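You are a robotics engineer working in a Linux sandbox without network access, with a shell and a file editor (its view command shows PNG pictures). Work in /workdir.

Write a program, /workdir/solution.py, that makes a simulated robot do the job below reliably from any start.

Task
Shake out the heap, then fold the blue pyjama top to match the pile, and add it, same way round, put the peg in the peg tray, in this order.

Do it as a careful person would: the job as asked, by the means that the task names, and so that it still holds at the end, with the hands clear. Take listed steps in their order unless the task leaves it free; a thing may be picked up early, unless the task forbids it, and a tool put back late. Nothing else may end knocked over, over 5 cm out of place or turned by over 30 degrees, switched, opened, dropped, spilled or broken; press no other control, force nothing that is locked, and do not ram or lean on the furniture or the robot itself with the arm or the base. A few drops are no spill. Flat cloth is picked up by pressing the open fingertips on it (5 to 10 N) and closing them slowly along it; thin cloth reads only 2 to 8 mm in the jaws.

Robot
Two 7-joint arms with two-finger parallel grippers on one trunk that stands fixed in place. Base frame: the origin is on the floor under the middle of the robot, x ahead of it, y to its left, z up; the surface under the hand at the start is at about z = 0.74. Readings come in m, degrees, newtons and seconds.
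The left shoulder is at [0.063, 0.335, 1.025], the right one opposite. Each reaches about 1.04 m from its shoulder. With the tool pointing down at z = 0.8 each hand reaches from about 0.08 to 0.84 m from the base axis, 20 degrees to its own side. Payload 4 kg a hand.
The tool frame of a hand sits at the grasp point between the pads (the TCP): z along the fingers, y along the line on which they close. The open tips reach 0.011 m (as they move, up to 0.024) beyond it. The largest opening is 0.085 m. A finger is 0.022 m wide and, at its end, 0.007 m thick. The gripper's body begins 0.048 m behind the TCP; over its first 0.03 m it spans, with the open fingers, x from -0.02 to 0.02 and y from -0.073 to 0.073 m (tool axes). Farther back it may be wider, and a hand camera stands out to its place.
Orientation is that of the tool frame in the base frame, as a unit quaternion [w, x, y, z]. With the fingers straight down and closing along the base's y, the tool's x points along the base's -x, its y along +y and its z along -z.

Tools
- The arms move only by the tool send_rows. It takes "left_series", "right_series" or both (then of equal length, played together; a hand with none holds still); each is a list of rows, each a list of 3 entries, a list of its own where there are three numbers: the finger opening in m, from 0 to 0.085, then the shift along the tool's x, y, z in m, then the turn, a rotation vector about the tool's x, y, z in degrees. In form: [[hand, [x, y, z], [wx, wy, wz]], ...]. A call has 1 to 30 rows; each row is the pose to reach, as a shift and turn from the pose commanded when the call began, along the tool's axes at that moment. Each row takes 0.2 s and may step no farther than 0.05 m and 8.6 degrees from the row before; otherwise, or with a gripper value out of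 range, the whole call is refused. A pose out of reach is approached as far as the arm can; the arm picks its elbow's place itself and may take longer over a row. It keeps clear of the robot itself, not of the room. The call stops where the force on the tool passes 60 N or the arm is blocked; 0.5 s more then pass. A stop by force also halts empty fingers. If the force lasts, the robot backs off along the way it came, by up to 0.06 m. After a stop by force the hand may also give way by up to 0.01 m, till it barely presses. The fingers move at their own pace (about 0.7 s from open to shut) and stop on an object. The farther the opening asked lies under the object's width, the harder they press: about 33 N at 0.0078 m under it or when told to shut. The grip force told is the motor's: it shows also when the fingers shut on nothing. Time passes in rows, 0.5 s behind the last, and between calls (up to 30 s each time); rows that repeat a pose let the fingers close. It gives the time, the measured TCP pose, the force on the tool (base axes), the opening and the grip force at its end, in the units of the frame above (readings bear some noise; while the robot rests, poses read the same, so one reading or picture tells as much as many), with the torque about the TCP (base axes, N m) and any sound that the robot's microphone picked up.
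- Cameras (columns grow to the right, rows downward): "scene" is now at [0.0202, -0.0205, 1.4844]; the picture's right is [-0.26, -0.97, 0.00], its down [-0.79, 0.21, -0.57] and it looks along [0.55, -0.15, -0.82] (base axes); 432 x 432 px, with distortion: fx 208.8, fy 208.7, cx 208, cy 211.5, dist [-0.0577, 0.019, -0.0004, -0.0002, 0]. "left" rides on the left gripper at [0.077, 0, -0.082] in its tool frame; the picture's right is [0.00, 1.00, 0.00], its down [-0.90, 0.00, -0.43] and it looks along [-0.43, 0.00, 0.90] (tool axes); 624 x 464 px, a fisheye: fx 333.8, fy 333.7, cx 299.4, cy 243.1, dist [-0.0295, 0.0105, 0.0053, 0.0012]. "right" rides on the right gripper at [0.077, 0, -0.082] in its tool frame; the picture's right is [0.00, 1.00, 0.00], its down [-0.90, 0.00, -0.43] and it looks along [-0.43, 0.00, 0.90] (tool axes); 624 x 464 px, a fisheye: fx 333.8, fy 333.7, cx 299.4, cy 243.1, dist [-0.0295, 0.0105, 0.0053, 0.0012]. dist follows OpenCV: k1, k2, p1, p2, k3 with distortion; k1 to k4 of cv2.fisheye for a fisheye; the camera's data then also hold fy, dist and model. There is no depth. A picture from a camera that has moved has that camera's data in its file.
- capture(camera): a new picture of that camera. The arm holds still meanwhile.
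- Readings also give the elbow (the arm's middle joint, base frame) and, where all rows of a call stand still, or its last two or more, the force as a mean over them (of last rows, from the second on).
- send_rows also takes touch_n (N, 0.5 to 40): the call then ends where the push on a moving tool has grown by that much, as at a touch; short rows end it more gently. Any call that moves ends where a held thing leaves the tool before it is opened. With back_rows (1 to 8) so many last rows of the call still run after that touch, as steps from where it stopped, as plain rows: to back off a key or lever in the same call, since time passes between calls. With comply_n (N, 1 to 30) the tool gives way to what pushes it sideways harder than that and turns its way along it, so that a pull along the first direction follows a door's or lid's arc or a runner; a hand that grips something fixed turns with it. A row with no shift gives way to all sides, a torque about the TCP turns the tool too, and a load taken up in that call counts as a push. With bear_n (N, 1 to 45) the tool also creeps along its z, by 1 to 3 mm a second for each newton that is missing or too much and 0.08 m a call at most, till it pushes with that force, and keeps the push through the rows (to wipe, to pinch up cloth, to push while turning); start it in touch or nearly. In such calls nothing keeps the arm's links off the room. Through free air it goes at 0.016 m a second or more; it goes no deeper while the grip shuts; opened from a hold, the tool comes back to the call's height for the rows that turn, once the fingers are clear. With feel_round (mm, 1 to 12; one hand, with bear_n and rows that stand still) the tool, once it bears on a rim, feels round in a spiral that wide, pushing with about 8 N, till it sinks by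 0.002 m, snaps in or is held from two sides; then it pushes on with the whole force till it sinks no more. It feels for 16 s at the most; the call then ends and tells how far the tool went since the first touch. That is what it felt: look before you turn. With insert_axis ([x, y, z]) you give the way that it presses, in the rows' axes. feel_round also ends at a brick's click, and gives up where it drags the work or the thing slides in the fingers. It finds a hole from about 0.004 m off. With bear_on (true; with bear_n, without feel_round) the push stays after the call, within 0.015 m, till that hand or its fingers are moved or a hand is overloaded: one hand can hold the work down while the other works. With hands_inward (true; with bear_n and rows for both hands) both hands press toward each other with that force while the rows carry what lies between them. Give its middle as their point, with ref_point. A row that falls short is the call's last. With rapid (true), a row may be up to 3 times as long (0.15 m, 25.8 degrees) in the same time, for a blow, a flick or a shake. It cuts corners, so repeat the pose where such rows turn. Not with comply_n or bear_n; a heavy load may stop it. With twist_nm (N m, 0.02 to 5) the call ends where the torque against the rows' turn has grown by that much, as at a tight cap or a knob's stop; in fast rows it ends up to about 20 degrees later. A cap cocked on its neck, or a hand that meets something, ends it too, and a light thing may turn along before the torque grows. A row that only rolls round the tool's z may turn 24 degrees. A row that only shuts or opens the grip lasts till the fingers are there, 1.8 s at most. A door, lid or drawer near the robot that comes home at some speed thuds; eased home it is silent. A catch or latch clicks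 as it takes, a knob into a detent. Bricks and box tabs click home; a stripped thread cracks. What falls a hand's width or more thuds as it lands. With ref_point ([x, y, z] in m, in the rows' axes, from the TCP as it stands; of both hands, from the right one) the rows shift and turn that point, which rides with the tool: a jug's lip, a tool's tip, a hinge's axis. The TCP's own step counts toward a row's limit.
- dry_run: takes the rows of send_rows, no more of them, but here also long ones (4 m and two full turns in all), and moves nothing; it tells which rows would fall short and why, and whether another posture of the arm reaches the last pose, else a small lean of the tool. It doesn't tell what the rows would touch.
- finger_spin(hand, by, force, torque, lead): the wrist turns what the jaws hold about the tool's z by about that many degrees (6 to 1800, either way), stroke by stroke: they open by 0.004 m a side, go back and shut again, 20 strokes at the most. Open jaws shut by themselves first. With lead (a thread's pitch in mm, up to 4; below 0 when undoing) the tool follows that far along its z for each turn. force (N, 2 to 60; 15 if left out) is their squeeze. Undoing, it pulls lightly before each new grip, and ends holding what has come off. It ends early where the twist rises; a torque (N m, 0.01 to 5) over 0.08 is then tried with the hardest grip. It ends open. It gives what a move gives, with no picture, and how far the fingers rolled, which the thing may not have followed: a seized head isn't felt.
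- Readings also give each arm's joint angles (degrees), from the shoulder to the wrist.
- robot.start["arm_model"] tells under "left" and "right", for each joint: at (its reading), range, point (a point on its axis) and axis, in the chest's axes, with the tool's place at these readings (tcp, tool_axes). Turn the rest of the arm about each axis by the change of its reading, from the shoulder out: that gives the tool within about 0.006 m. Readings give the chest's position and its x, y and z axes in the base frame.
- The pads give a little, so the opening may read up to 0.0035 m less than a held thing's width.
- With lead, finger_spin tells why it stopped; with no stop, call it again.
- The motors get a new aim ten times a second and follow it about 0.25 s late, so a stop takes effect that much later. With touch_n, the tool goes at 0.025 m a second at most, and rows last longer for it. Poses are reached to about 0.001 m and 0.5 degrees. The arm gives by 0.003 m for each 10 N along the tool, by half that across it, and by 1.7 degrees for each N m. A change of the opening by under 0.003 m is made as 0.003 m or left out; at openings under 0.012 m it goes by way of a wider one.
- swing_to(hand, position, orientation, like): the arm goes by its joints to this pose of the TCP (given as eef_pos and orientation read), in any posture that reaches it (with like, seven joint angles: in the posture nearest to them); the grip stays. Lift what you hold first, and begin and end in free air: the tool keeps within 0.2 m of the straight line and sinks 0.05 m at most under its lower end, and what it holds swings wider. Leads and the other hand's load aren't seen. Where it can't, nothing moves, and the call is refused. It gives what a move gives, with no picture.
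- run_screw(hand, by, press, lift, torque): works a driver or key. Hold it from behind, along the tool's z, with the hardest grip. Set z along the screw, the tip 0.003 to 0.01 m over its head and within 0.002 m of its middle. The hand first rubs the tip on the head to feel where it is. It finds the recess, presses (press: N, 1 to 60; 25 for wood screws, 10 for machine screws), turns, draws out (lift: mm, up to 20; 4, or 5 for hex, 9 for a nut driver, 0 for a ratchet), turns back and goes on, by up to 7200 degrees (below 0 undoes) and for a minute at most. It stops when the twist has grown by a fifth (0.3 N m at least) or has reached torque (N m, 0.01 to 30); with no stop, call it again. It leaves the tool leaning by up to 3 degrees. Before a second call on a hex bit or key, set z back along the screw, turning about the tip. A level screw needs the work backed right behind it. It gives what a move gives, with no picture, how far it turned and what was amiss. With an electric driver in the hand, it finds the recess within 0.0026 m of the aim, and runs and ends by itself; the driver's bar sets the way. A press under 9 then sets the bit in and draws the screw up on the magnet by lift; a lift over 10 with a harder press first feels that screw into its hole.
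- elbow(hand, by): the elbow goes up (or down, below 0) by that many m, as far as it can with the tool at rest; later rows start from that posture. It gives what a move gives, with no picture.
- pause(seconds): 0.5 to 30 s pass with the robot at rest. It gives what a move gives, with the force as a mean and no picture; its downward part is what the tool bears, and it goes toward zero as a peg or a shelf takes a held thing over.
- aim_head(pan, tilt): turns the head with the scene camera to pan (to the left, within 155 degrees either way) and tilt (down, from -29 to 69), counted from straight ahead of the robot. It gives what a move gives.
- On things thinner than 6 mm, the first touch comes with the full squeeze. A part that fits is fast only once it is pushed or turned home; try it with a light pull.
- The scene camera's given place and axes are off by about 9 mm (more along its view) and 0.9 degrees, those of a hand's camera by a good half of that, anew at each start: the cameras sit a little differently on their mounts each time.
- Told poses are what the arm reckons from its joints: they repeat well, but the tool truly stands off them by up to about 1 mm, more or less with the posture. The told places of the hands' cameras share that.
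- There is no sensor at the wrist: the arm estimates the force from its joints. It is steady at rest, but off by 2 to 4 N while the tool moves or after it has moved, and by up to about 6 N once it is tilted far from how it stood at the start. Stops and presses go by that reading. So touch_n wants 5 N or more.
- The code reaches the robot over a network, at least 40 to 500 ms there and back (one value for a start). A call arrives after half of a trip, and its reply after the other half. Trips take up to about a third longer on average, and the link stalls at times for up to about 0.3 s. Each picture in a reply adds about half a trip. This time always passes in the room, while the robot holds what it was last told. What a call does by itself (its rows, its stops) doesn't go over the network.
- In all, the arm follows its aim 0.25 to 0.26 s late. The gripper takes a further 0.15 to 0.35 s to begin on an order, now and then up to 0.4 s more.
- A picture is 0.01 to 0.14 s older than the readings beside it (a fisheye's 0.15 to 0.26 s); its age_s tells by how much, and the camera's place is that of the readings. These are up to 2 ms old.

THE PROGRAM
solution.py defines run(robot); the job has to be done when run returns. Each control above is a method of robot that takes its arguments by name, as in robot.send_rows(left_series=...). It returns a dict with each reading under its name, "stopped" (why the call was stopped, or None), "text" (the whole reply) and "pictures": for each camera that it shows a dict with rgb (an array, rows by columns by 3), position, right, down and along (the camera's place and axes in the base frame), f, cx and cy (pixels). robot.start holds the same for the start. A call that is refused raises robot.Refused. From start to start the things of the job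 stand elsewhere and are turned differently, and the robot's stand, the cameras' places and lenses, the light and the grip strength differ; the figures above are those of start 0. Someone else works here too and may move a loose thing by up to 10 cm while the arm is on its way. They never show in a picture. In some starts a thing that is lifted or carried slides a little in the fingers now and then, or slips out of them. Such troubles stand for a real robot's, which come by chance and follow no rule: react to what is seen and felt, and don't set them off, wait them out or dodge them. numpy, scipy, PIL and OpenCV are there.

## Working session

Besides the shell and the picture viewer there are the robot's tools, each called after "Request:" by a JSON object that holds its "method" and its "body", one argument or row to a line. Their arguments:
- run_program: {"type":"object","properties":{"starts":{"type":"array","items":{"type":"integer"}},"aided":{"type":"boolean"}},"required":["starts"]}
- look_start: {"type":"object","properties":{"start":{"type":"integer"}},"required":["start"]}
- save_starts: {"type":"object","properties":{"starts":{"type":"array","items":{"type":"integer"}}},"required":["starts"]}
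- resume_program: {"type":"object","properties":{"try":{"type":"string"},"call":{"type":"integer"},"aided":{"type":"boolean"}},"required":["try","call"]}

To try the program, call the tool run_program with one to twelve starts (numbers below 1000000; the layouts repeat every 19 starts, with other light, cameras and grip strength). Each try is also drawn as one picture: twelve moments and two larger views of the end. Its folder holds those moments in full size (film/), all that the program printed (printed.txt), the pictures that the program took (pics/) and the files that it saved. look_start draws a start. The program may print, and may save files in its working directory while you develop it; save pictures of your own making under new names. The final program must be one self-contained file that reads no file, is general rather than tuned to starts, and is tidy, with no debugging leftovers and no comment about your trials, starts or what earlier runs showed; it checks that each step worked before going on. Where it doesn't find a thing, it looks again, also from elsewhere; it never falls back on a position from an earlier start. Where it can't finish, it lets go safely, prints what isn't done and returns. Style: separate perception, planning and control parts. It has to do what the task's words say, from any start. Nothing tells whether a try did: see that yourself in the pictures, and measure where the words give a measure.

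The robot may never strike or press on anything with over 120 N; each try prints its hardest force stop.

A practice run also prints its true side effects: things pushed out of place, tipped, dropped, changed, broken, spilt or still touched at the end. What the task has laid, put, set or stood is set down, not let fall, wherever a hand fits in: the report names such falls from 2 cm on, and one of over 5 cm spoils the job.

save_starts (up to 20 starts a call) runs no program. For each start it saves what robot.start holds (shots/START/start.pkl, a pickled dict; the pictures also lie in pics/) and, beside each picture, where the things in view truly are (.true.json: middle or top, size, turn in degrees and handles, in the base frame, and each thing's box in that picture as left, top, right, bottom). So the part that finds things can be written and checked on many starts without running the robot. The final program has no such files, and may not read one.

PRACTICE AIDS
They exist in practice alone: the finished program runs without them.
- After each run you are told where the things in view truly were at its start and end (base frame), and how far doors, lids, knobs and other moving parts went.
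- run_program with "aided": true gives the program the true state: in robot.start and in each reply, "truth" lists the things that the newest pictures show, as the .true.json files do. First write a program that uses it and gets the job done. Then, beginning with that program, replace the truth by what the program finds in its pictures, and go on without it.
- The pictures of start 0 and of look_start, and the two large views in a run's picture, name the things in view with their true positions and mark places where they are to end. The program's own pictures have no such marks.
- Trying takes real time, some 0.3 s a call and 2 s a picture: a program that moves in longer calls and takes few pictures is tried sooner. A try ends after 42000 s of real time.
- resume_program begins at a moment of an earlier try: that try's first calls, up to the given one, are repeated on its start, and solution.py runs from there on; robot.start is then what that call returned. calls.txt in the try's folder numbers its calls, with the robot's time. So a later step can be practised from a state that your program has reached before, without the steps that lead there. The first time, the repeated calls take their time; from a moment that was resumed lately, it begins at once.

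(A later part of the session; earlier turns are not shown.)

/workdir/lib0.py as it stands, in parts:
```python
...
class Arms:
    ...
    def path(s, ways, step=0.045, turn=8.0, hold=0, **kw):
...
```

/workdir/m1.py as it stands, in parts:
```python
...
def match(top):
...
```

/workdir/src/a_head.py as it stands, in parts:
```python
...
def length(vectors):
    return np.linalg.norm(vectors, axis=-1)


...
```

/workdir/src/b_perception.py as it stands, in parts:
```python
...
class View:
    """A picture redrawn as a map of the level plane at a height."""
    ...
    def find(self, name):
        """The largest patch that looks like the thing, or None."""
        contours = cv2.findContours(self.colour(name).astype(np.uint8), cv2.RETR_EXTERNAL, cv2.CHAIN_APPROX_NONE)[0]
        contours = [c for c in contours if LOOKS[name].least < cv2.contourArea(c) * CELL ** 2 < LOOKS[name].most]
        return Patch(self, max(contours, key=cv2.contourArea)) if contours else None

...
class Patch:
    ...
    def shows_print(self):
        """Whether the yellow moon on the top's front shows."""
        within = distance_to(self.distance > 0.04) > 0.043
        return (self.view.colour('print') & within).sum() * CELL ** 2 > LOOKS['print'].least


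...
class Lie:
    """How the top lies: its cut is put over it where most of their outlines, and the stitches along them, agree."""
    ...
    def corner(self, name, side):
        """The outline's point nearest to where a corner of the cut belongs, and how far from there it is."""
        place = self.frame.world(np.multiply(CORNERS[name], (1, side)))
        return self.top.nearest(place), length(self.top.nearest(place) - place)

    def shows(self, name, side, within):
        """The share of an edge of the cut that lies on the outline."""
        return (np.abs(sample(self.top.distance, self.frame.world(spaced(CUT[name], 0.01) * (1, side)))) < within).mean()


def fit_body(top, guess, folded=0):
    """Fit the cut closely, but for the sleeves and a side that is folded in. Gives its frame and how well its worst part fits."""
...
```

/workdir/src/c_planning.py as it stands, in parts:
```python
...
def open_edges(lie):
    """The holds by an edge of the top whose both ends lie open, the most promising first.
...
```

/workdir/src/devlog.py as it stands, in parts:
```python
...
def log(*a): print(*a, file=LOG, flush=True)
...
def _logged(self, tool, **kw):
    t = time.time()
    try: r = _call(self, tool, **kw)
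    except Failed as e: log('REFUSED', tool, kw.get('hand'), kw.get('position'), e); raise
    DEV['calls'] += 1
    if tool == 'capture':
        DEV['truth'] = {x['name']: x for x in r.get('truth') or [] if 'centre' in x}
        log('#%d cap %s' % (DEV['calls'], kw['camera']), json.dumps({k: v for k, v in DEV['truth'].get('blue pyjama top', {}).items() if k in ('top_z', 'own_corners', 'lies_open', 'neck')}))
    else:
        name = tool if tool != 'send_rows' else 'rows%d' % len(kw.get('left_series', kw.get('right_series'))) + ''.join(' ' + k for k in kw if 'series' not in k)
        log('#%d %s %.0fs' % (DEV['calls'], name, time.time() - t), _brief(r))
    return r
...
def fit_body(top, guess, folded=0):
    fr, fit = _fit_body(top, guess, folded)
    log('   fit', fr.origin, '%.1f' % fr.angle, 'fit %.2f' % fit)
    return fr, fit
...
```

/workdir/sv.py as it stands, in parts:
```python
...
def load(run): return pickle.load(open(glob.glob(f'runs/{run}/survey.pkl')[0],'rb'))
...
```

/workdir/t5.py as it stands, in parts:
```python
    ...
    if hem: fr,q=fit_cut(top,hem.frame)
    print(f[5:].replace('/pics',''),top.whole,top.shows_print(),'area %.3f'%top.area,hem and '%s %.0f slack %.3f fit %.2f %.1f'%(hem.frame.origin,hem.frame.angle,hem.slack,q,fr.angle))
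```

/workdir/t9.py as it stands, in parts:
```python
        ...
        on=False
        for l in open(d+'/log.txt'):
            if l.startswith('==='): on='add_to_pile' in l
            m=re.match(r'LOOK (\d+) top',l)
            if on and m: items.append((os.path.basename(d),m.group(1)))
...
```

View /workdir/view/a.png

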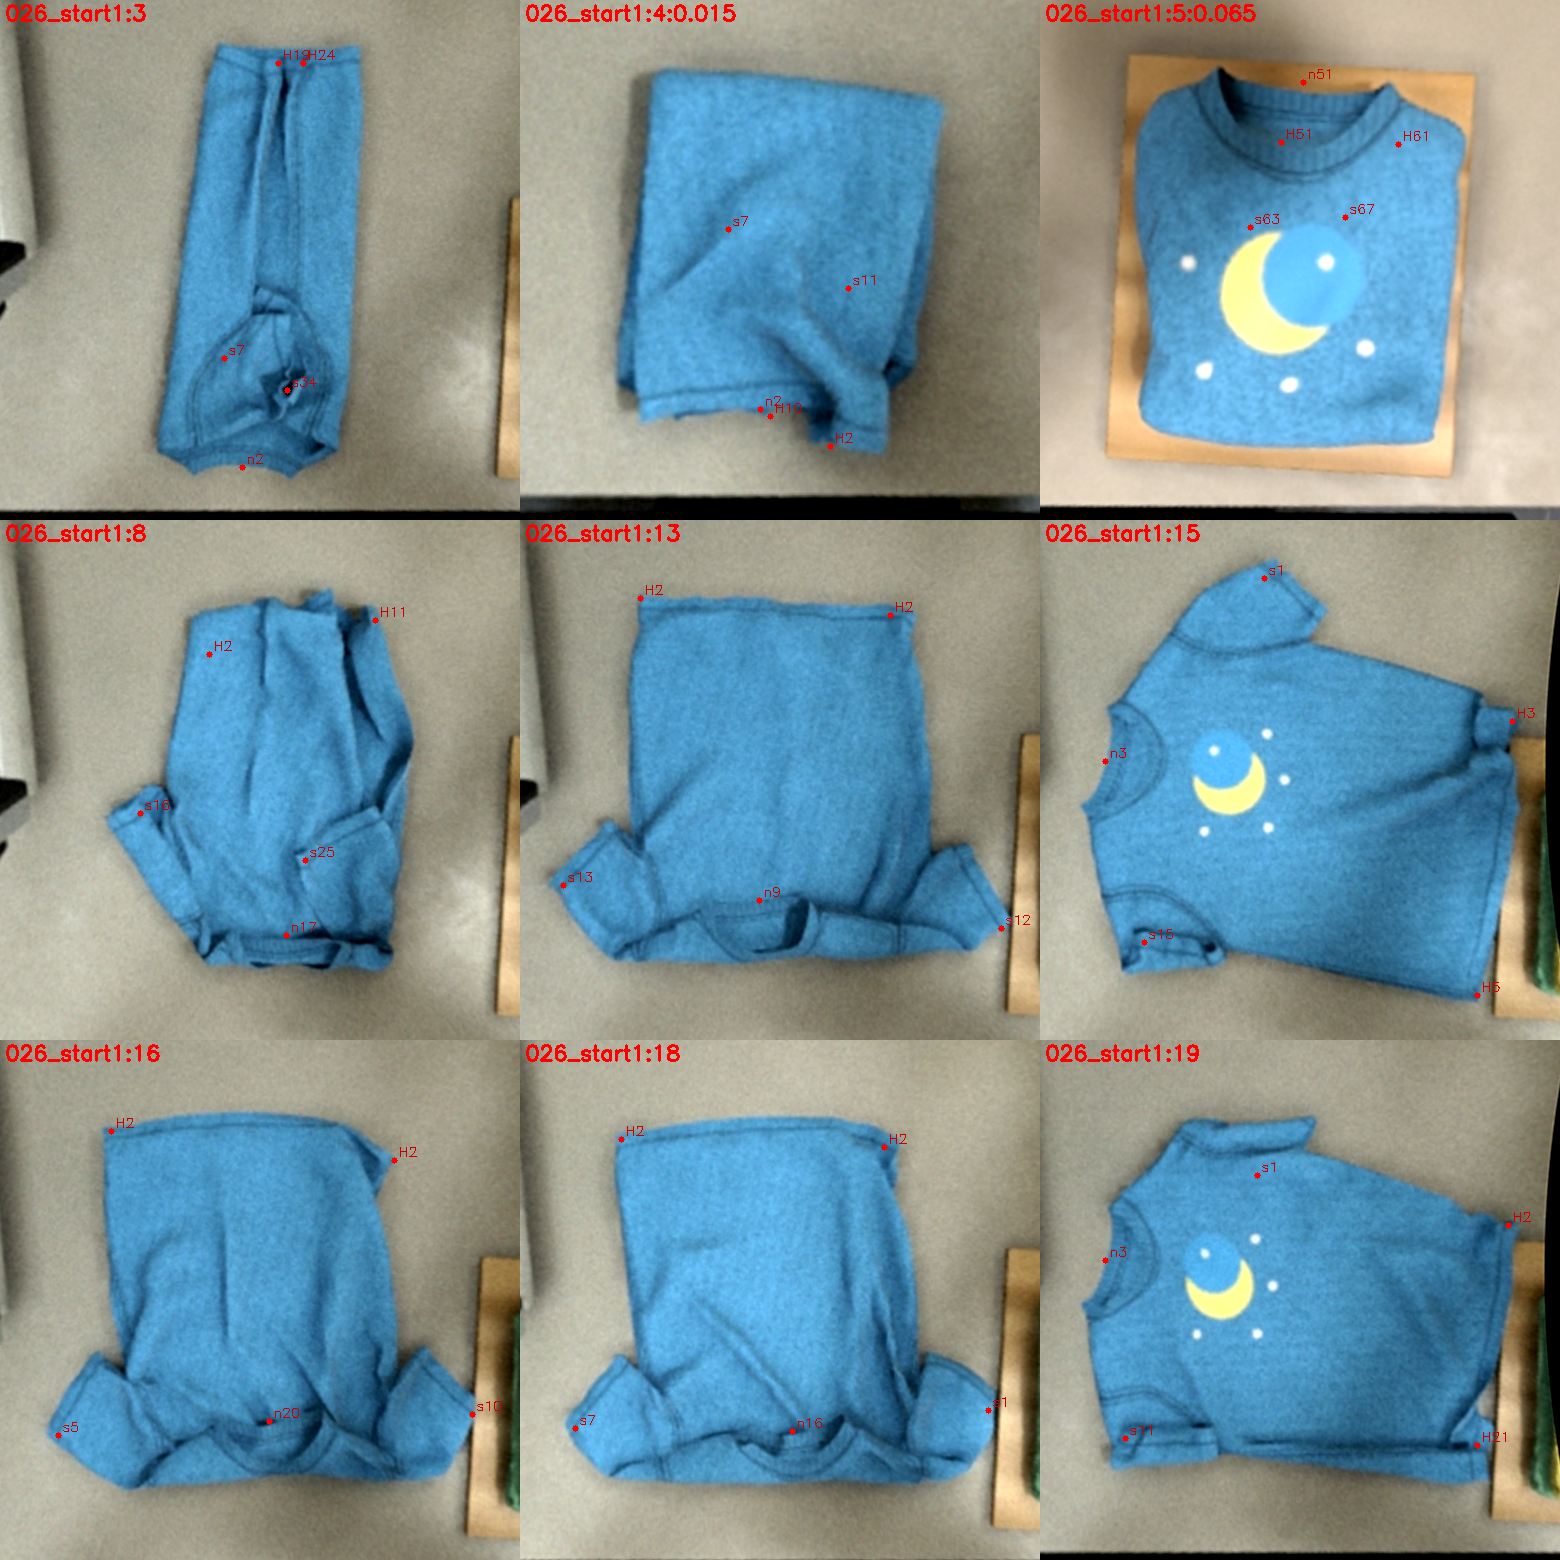

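```bash
cd /workdir && cat sv.py | head -20; cat > t10.py <<'EOF'
"""t10.py PREFIX...: for each shake: state before, kind, state after"""
from sv import *
import re,os,json
np.set_printoptions(precision=3,suppress=True)
for a in sys.argv[1:]:
  for d in sorted(glob.glob('runs/'+a+'*')):
    if not os.path.exists(d+'/log.txt'): continue
    print('---',d); last=None; truth=None
    for l in open(d+'/log.txt'):
        m=re.match(r'#\d+ cap \w+ (.*)',l)
        if m: truth=json.loads(m.group(1))
        m=re.match(r'LOOK (\d+) top',l)
        if m: last=int(m.group(1)); tr=truth
        m=re.match(r'=== (hem|side|shoulders|tip|ends|fold)',l)
        if l.startswith('FAILED') and 'swing' not in l: print('      ',l.strip())
        if m and last:
            f=f'{d}/look_{last:02d}_top.pkl'
            if not os.path.exists(f): continue
            top=View(pickle.load(open(f,'rb')),0.004).find('top')
            if top.area<0.07: print(last,'area %.3f'%top.area,'->',m.group(1)); continue
            lie=Lie(top); (h,g)=zip(*(lie.corner('hem',s) for s in (1,-1)))
            H=np.array(tr['own_corners'])[:2,:2] if tr and 'own_corners' in tr else np.zeros((2,2))
            err=[length(H-p).min() for p in h]
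            print(last,'area %.3f'%top.area,'hem w %.3f'%length(h[0]-h[1]),'gaps',np.array(g),'shows',np.array([lie.shows('hem',s,0.02) for s in (1,-1)]),'true %.3f'%length(H[0]-H[1]),'err',np.array(err),'fit %.2f'%fit_body(top,lie.frame)[1],'print',int(top.shows_print()),'->',m.group(1),'| now',[x.kind for x in open_edges(lie)][:2])
EOF
python3 t10.py 017 019 025 026
```

```text
import pickle,sys,glob,cv2,json,numpy as np,geo
exec(''.join(open(f).read() for f in sorted(glob.glob('src/[a-c]_*.py'))))
np.set_printoptions(precision=3, suppress=True, linewidth=200, legacy='1.25')
def load(run): return pickle.load(open(glob.glob(f'runs/{run}/survey.pkl')[0],'rb'))
def cam(path,opening=0.085):
    c=geo.load(path); c['axes']=np.array([c[n] for n in ('right','down','along')]); c['position']=np.array(c['position'])
    A=np.array([[0,1,0],[-0.902,0,-0.431],[-0.431,0,0.902]])
    R=Rotation.from_matrix(c['axes'].T@A); c['clear']=clear_pixels(c,c['position']-R.apply(CAMERA),R,opening); return c
def px(xy): return tuple(((CORNER-np.asarray(xy)[:2])/CELL)[::-1].round().astype(int).tolist())
def lefts(pat): return [f for f in sorted(glob.glob(f'runs/{pat}/pics/*_left.png')) if '000_' not in f and geo.load(f)['position'][2]>1.25]
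--- runs/017_start1
--- runs/017_start11
--- runs/017_start17
--- runs/017_start19
--- runs/017_start23
--- runs/017_start28
--- runs/017_start37
--- runs/017_start6
--- runs/019_start1
5 area 0.029 -> tip
6 area 0.059 -> ends
7 area 0.075 hem w 0.132 gaps [0.084 0.251] shows [0. 0.] true 0.226 err [0.055 0.128] fit 0.00 print 0 -> shoulders | now ['shoulders']
8 area 0.114 hem w 0.293 gaps [0.013 0.005] shows [1. 1.] true 0.286 err [0.006 0.001] fit 0.00 print 1 -> side | now ['side', 'side']
9 area 0.135 hem w 0.286 gaps [0.013 0.028] shows [1.    0.188] true 0.278 err [0.012 0.003] fit 1.00 print 0 -> shoulders | now ['shoulders', 'side']
10 area 0.139 hem w 0.300 gaps [0.002 0.011] shows [1. 1.] true 0.306 err [0.001 0.005] fit 1.00 print 0 -> hem | now ['hem', 'shoulders']
11 area 0.134 hem w 0.291 gaps [0.01  0.024] shows [1.    0.938] true 0.302 err [0.005 0.006] fit 0.94 print 0 -> fold | now ['hem', 'shoulders']
--- runs/019_start4
5 area 0.028 -> tip
6 area 0.056 -> ends
7 area 0.099 hem w 0.167 gaps [0.205 0.043] shows [0. 0.] true 0.255 err [0.154 0.015] fit 0.00 print 1 -> shoulders | now ['shoulders']
8 area 0.117 hem w 0.277 gaps [0.031 0.007] shows [0.875 1.   ] true 0.254 err [0.018 0.005] fit 0.00 print 0 -> side | now ['hem', 'side']
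       FAILED: the right hand lost its hold
9 area 0.038 -> tip
10 area 0.046 -> ends
11 area 0.046 -> tip
12 area 0.045 -> ends
13 area 0.078 hem w 0.304 gaps [0.005 0.003] shows [0.875 1.   ] true 0.132 err [0.175 0.028] fit 0.00 print 0 -> hem | now ['hem']
       FAILED: the top never lay flat
--- runs/019_start5
5 area 0.029 -> tip
6 area 0.053 -> ends
7 area 0.091 hem w 0.241 gaps [0.003 0.2  ] shows [0.375 0.   ] true 0.281 err [0.007 0.168] fit 0.00 print 0 -> side | now ['side', 'shoulders']
8 area 0.129 hem w 0.267 gaps [0.026 0.064] shows [0. 0.] true 0.275 err [0.015 0.007] fit 0.00 print 0 -> shoulders | now ['shoulders', 'side']
9 area 0.128 hem w 0.256 gaps [0.049 0.01 ] shows [0.812 1.   ] true 0.209 err [0.043 0.005] fit 0.27 print 0 -> side | now ['shoulders', 'side']
10 area 0.117 hem w 0.303 gaps [0.006 0.009] shows [1. 1.] true 0.311 err [0.001 0.009] fit 0.00 print 0 -> hem | now ['hem', 'side']
       FAILED: the left hand lost its hold
       FAILED: the arms cannot reach there
11 area 0.116 hem w 0.308 gaps [0.003 0.004] shows [1. 1.] true 0.322 err [0.006 0.007] fit 0.00 print 0 -> side | now ['hem', 'side']
12 area 0.118 hem w 0.300 gaps [0.02  0.003] shows [1. 1.] true 0.295 err [0.002 0.007] fit 0.00 print 0 -> hem | now ['hem', 'side']
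       FAILED: the left hand lost its hold
13 area 0.117 hem w 0.297 gaps [0.017 0.002] shows [1. 1.] true 0.292 err [0.003 0.006] fit 0.00 print 0 -> hem | now ['hem', 'side']
       FAILED: the left hand lost its hold
       FAILED: the top never lay flat
--- runs/025_start24
5 area 0.029 -> tip
6 area 0.051 -> ends
7 area 0.099 hem w 0.310 gaps [0.002 0.003] shows [1. 1.] true 0.328 err [0.01  0.008] fit 0.00 print 0 -> hem | now ['hem', 'side']
       FAILED: a hand was stopped on its way down to the cloth
8 area 0.092 hem w 0.305 gaps [0.006 0.005] shows [1. 1.] true 0.312 err [0.007 0.007] fit 0.00 print 0 -> hem | now ['hem', 'side']
9 area 0.135 hem w 0.296 gaps [0.016 0.018] shows [0.688 0.125] true 0.298 err [0.004 0.002] fit 1.00 print 1 -> shoulders | now ['shoulders', 'side']
10 area 0.135 hem w 0.294 gaps [0.015 0.001] shows [1. 1.] true 0.281 err [0.006 0.009] fit 1.00 print 1 -> side | now ['side', 'side']
11 area 0.140 hem w 0.305 gaps [0.003 0.011] shows [1. 1.] true 0.307 err [0.004 0.002] fit 1.00 print 1 -> hem | now ['hem', 'shoulders']
12 area 0.125 hem w 0.306 gaps [0.007 0.006] shows [1. 1.] true 0.308 err [0.03  0.036] fit 0.00 print 0 -> hem | now ['hem', 'side']
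13 area 0.134 hem w 0.283 gaps [0.034 0.036] shows [0. 0.] true 0.294 err [0.027 0.036] fit 0.00 print 0 -> shoulders | now ['shoulders', 'side']
14 area 0.142 hem w 0.309 gaps [0.004 0.001] shows [1. 1.] true 0.305 err [0.002 0.005] fit 1.00 print 0 -> fold | now ['hem', 'shoulders']
--- runs/025_start30
5 area 0.029 -> tip
6 area 0.051 -> ends
7 area 0.097 hem w 0.311 gaps [0.01  0.001] shows [1. 1.] true 0.327 err [0.011 0.007] fit 0.00 print 0 -> hem | now ['hem', 'side']
       FAILED: the left hand lost its hold
8 area 0.066 -> tip
9 area 0.068 -> ends
10 area 0.100 hem w 0.221 gaps [0.011 0.207] shows [0.25 0.  ] true 0.295 err [0.016 0.181] fit 0.00 print 1 -> shoulders | now ['shoulders', 'side']
11 area 0.119 hem w 0.300 gaps [0.009 0.005] shows [1. 1.] true 0.285 err [0.007 0.011] fit 0.00 print 0 -> hem | now ['hem', 'side']
12 area 0.139 hem w 0.300 gaps [0.013 0.001] shows [1. 1.] true 0.282 err [0.009 0.011] fit 1.00 print 0 -> fold | now ['hem', 'shoulders']
       FAILED: the right hand lost its hold
13 area 0.141 hem w 0.298 gaps [0.014 0.001] shows [1. 1.] true 0.284 err [0.008 0.007] fit 1.00 print 0 -> fold | now ['hem', 'shoulders']
       FAILED: the packet came undone on the pile
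--- runs/025_start34
5 area 0.029 -> tip
6 area 0.053 -> ends
7 area 0.107 hem w 0.212 gaps [0.007 0.199] shows [0.375 0.   ] true 0.251 err [0.01  0.148] fit 0.00 print 0 -> shoulders | now ['shoulders', 'side']
8 area 0.119 hem w 0.294 gaps [0.016 0.001] shows [1. 1.] true 0.293 err [0.005 0.004] fit 0.00 print 1 -> side | now ['side', 'side']
9 area 0.136 hem w 0.278 gaps [0.035 0.025] shows [0.  0.5] true 0.281 err [0.004 0.006] fit 0.95 print 1 -> shoulders | now ['shoulders', 'side']
10 area 0.117 hem w 0.294 gaps [0.019 0.008] shows [1. 1.] true 0.290 err [0.003 0.006] fit 0.00 print 0 -> hem | now ['hem', 'side']
11 area 0.132 hem w 0.286 gaps [0.027 0.041] shows [0. 0.] true 0.286 err [0.009 0.02 ] fit 0.94 print 0 -> fold | now ['shoulders', 'side']
--- runs/025_start42
5 area 0.029 -> tip
6 area 0.046 -> ends
       FAILED: the right hand lost its hold
7 area 0.033 -> tip
8 area 0.051 -> ends
9 area 0.094 hem w 0.299 gaps [0.011 0.011] shows [1. 1.] true 0.307 err [0.009 0.003] fit 0.00 print 0 -> hem | now ['hem', 'side']
10 area 0.133 hem w 0.297 gaps [0.004 0.034] shows [1.   0.75] true 0.304 err [0.006 0.008] fit 0.77 print 1 -> side | now ['side', 'side']
11 area 0.118 hem w 0.228 gaps [0.103 0.042] shows [0. 0.] true 0.229 err [0.054 0.027] fit 0.00 print 0 -> shoulders | now ['shoulders']
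12 area 0.139 hem w 0.301 gaps [0.015 0.008] shows [1. 1.] true 0.303 err [0.005 0.005] fit 0.95 print 0 -> fold | now ['hem', 'shoulders']
       FAILED: the fingers got no hold on the cloth
13 area 0.140 hem w 0.298 gaps [0.012 0.004] shows [1. 1.] true 0.298 err [0.002 0.003] fit 0.95 print 0 -> fold | now ['hem', 'shoulders']
       FAILED: the packet came undone on the pile
--- runs/026_start1
1 area 0.137 hem w 0.308 gaps [0.003 0.003] shows [1. 1.] true 0.306 err [0.004 0.006] fit 1.00 print 0 -> fold | now ['hem', 'shoulders']
6 area 0.048 -> shoulders
       FAILED: the left hand lost its hold
7 area 0.047 -> shoulders
8 area 0.084 hem w 0.160 gaps [0.15  0.087] shows [0. 0.] true 0.169 err [0.008 0.045] fit 0.00 print 0 -> tip | now ['shoulders']
9 area 0.053 -> ends
10 area 0.070 -> tip
11 area 0.048 -> ends
12 area 0.088 hem w 0.089 gaps [0.069 0.194] shows [0.188 0.   ] true 0.068 err [0.025 0.069] fit 0.00 print 1 -> shoulders | now ['shoulders']
13 area 0.119 hem w 0.272 gaps [0.035 0.004] shows [0.875 1.   ] true 0.251 err [0.022 0.002] fit 0.00 print 0 -> side | now ['side', 'shoulders']
14 area 0.132 hem w 0.305 gaps [0.001 0.012] shows [1. 1.] true 0.302 err [0.007 0.005] fit 0.95 print 1 -> hem | now ['hem', 'shoulders']
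       FAILED: the left hand lost its hold
15 area 0.135 hem w 0.281 gaps [0.009 0.039] shows [1.  0.5] true 0.276 err [0.006 0.004] fit 0.62 print 1 -> shoulders | now ['shoulders', 'side']
16 area 0.114 hem w 0.249 gaps [0.032 0.044] shows [0.812 0.812] true 0.284 err [0.05  0.007] fit 0.00 print 0 -> side | now ['side', 'shoulders']
17 area 0.113 hem w 0.190 gaps [0.074 0.108] shows [0. 0.] true 0.141 err [0.041 0.081] fit 0.00 print 1 -> shoulders | now ['shoulders']
18 area 0.115 hem w 0.273 gaps [0.048 0.008] shows [0.688 1.   ] true 0.263 err [0.012 0.004] fit 0.00 print 0 -> side | now ['side', 'shoulders']
19 area 0.122 hem w 0.254 gaps [0.055 0.052] shows [0.562 0.   ] true 0.222 err [0.037 0.01 ] fit 0.00 print 1 -> tip | now ['shoulders']
       FAILED: the top never lay flat
```

```bash
cd /workdir && cat > t11.py <<'EOF'
"""pinch widths and outcomes"""
import re,glob,sys,os
for a in sys.argv[1:]:
  for d in sorted(glob.glob('runs/'+a+'*')):
    if not os.path.exists(d+'/log.txt'): continue
    print('---',d); kind=None; out=[]; cur=None; tilts={}
    for l in open(d+'/log.txt'):
        m=re.match(r'=== (\w+)',l)
        if m: kind=m.group(1); cur=None
        m=re.match(r'   route (\w+) .* tilts \[\d+, (\d+)',l)
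        if m: tilts[m.group(1)[0]]=m.group(2)
        m=re.match(r'#(\d+) rows\d+ ?(\w*) ',l)
        w=re.findall(r' w([\d.]+) ',l)
        if m and 'bear_n' in l:
            cur=[f'#{m.group(1)} {kind} {tilts}']; out.append(cur); tilts={}
        if m and cur is not None and len(cur)<4: cur.append('/'.join('%.1f'%(1000*float(x)) if float(x)<0.02 else '-' for x in w))
        if 'left the tool' in l and out: out[-1].append('LOST@'+re.match(r'#(\d+)',l).group(1)+' '+re.search(r'row \d+ \(\w+',l).group(0))
    for c in out:
        if '-a' in sys.argv or 'LOST' in ' '.join(c) or re.search(r'(^|/)0\.0',c[1]): print('  ',' '.join(c))
EOF
python3 t11.py 019 025 026 -a | sed "s/[{}']//g"
```

```text
--- runs/019_start1
   #32 tip l: 0 2.6/- 2.6/- 2.6/-
   #45 ends l: 12, r: 0 4.0/7.3 3.6/5.9 4.0/5.9
   #60 shoulders l: 0, r: 0 3.3/4.0 3.3/3.6 3.3/3.6
   #75 side l: 0, r: 12 4.3/3.6 3.6/3.6 3.6/3.6
   #90 shoulders l: 11, r: 0 3.3/3.3 3.3/3.3 3.3/3.3
   #105 hem l: 12, r: 12 2.0/3.3 2.0/3.3 2.0/3.3
   #119 fold l: 0, r: 0 6.3/3.6 5.9/3.6 -/-
   #131 fold l: 11, r: 0 5.6/6.3 3.6/5.9 -/-
   #143 fold l: 0, r: 12 4.3/7.6 4.3/7.3 -/-
   #159 add_to_pile l: 11, r: 0 7.6/7.6 6.9/6.9 6.9/6.9
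--- runs/019_start4
   #32 tip l: 0 3.8/- 3.2/- 3.2/-
   #45 ends l: 0, r: 0 6.1/5.8 3.5/3.5 3.5/3.5
   #62 shoulders l: 0, r: 0 3.5/3.2 3.5/2.9 3.5/2.9
   #77 side l: 0, r: 12 6.4/1.3 3.8/0.3
   #91 tip l: 0 6.1/- 2.6/- 2.6/-
   #104 ends l: 0, r: 0 6.1/4.5 5.1/3.8 5.1/3.8
   #120 tip l: 0 3.5/- 3.5/- 3.5/-
   #133 ends l: 0, r: 0 6.1/3.2 5.1/3.2 5.1/3.2
   #150 hem l: 0, r: 24 7.7/1.9 4.5/1.9 4.5/1.9
--- runs/019_start5
   #34 tip l: 0 4.3/- 4.0/- 4.0/-
   #47 ends l: 0, r: 0 4.9/6.5 2.3/3.6 2.3/3.6
   #64 side l: 0, r: 12 2.9/2.9 2.3/2.9 2.3/2.9
   #83 shoulders l: 0, r: 12 3.2/3.2 3.2/3.2 3.2/3.2
   #100 side l: 12, r: 23 2.0/3.2 2.0/2.9 2.0/3.2
   #118 hem l: 0, r: 36 -/- 0.0/0.0
   #129 side l: 0, r: 0 2.0/2.3 2.0/2.3 2.0/2.3
   #146 hem l: 11, r: 35 -/- 0.0/0.0
   #159 hem l: 11, r: 35 -/- 0.0/0.0
--- runs/025_start24
   #36 tip l: 0 3.2/- 3.2/- 3.2/-
   #50 ends l: 0, r: 0 4.3/7.6 4.1/7.1 4.1/6.4
   #66 hem l: 11, r: 0 0.4/0.4 0.0/0.0 LOST@67 row 1 (left
   #70 hem  3.6/0.0 LOST@70 row 4 (right
   #83 hem l: 11, r: 0 3.2/3.6 3.2/3.6 3.2/3.6
   #98 shoulders l: 0, r: 0 6.0/3.6 3.2/3.6 3.2/3.6
   #116 side l: 0, r: 23 6.9/4.3 4.1/4.3 3.6/4.3
   #134 hem l: 24, r: 11 2.8/3.6 2.8/3.2 2.8/3.2
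   #149 hem l: 11, r: 11 3.2/2.8 2.4/2.4 2.4/2.4
   #166 shoulders l: 0, r: 0 5.6/7.6 3.2/3.2 3.2/3.2
   #186 fold l: 0, r: 11 4.1/2.0 2.4/2.0 2.4/2.0
   #202 fold l: 11, r: 23 5.6/3.2 3.2/3.2 3.2/3.2
   #216 fold l: 11, r: 23 4.8/4.3 2.4/4.1 2.4/3.6
   #234 add_to_pile l: 11, r: 24 7.6/6.4 6.9/6.0 7.1/6.4
--- runs/025_start30
   #34 tip l: 0 2.9/- 2.9/- 2.9/-
   #48 ends l: 0, r: 0 4.7/8.0 4.4/7.6 4.0/6.8
   #64 hem l: 35, r: 11 5.1/3.6 0.0/3.6 0.0/3.6
   #78 tip l: 0 4.7/- 3.6/- 3.6/-
   #92 ends l: 11, r: 12 6.8/6.1 4.0/4.7 3.6/4.7
   #108 shoulders l: 0, r: 0 3.6/4.0 3.6/3.6 3.6/3.6
   #126 hem l: 35, r: 12 3.2/3.2 3.2/3.2 3.2/3.2
   #141 fold l: 0, r: 11 2.5/5.5 2.5/0.0 2.5/0.0
   #156 fold l: 12, r: 0 2.5/1.5 2.5/1.5 2.5/1.5
   #170 fold l: 35, r: 23 5.5/6.1 4.7/3.2 4.7/3.2
   #184 fold l: 0, r: 23 1.5/6.5 1.5/2.5 1.5/2.5
   #202 add_to_pile l: 0, r: 11 8.4/7.6 7.6/6.5 7.6/6.5
--- runs/025_start34
   #32 tip l: 0 6.3/- 4.0/- 3.6/-
   #46 ends l: 0, r: 0 2.3/7.6 2.0/6.9 2.0/6.3
   #66 shoulders l: 0, r: 0 3.3/3.3 3.3/3.3 3.3/2.6
   #82 side l: 11, r: 11 3.3/3.6 3.3/3.6 3.3/3.6
   #100 shoulders l: 12, r: 0 2.6/4.3 2.6/4.0 2.6/4.0
   #116 hem l: 11, r: 12 3.6/2.3 2.0/2.3 2.0/2.3
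   #131 fold l: 23, r: 0 2.0/3.6 2.0/3.6 2.0/3.3
   #145 fold l: 12, r: 0 5.6/4.0 2.6/2.3 2.6/2.3
   #159 fold l: 24, r: 24 2.6/3.3 2.6/2.6 2.6/2.6
   #177 add_to_pile l: 11, r: 23 6.3/5.0 5.9/5.0 6.3/5.0
--- runs/025_start42
   #32 tip l: 0 3.2/- 3.2/- 2.9/-
   #46 ends l: 12, r: 12 4.0/5.2 4.0/4.9 4.0/4.3 LOST@49 row 10 (right
   #62 tip l: 0 2.9/- 2.9/- 2.9/-
   #76 ends l: 12, r: 0 3.6/6.5 3.2/6.5 2.9/5.9
   #92 hem l: 0, r: 11 3.2/3.6 3.2/3.6 3.2/3.6
   #109 side l: 11, r: 0 3.2/2.9 3.2/2.9 3.2/2.9
   #125 shoulders l: 0, r: 0 3.2/4.9 3.2/3.2 3.2/3.2
   #141 fold l: 11, r: 11 4.9/0.0 4.9/0.0 4.9/-
   #145 fold  4.9/0.0 4.9/0.0 4.9/-
   #149 fold  4.9/0.7 4.9/0.7 4.9/-
   #163 fold l: 11, r: 0 2.9/2.3 2.3/2.3 2.3/2.3
   #178 fold l: 0, r: 35 2.3/3.2 2.3/3.2 2.3/3.2
   #192 fold l: 11, r: 36 4.0/4.3 3.6/4.3 3.6/4.3
   #210 add_to_pile l: 11, r: 0 4.0/6.5 3.6/5.9 3.6/5.9
--- runs/026_start1
   #6 fold l: 0, r: 0 2.3/2.6 2.3/2.6 2.3/2.6
   #20 fold l: 0, r: 23 8.3/2.0 3.3/2.0 3.3/2.0
   #34 fold l: 11, r: 11 8.9/4.0 4.0/4.0 4.0/3.6
   #48 add_to_pile l: 11, r: 0 7.3/6.3 6.3/5.9 5.9/5.3
   #71 shoulders l: 0, r: 11 8.9/3.3 0.0/3.3 LOST@72 row 3 (left
   #92 shoulders l: 0, r: 11 7.9/5.0 4.0/4.0 4.0/4.0
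   #107 tip l: 0 8.9/- 7.9/- 7.9/-
   #121 ends l: 11, r: 0 5.3/6.3 5.0/5.3 5.0/5.0
   #138 tip l: 0 2.3/- 2.3/- 2.3/-
   #152 ends l: 11, r: 0 4.0/3.6 3.6/3.6 3.6/3.6
   #170 shoulders l: 0, r: 0 2.0/3.3 2.0/3.3 2.0/3.3
   #186 side l: 0, r: 11 3.3/3.6 3.3/3.6 3.3/3.3
   #202 hem l: 12, r: 11 7.9/2.3 0.0/2.3 LOST@203 row 4 (left
   #217 shoulders l: 0, r: 12 2.3/3.6 2.3/3.6 2.3/3.3
   #233 side l: 11, r: 0 3.6/8.3 3.6/3.6 3.3/3.6
   #251 shoulders l: 0, r: 0 3.6/4.0 3.6/4.0 3.6/4.0
   #267 side l: 0, r: 11 2.3/3.3 2.3/3.3 2.3/2.6
   #282 tip l: 0 3.3/- 3.3/- 3.3/-
```

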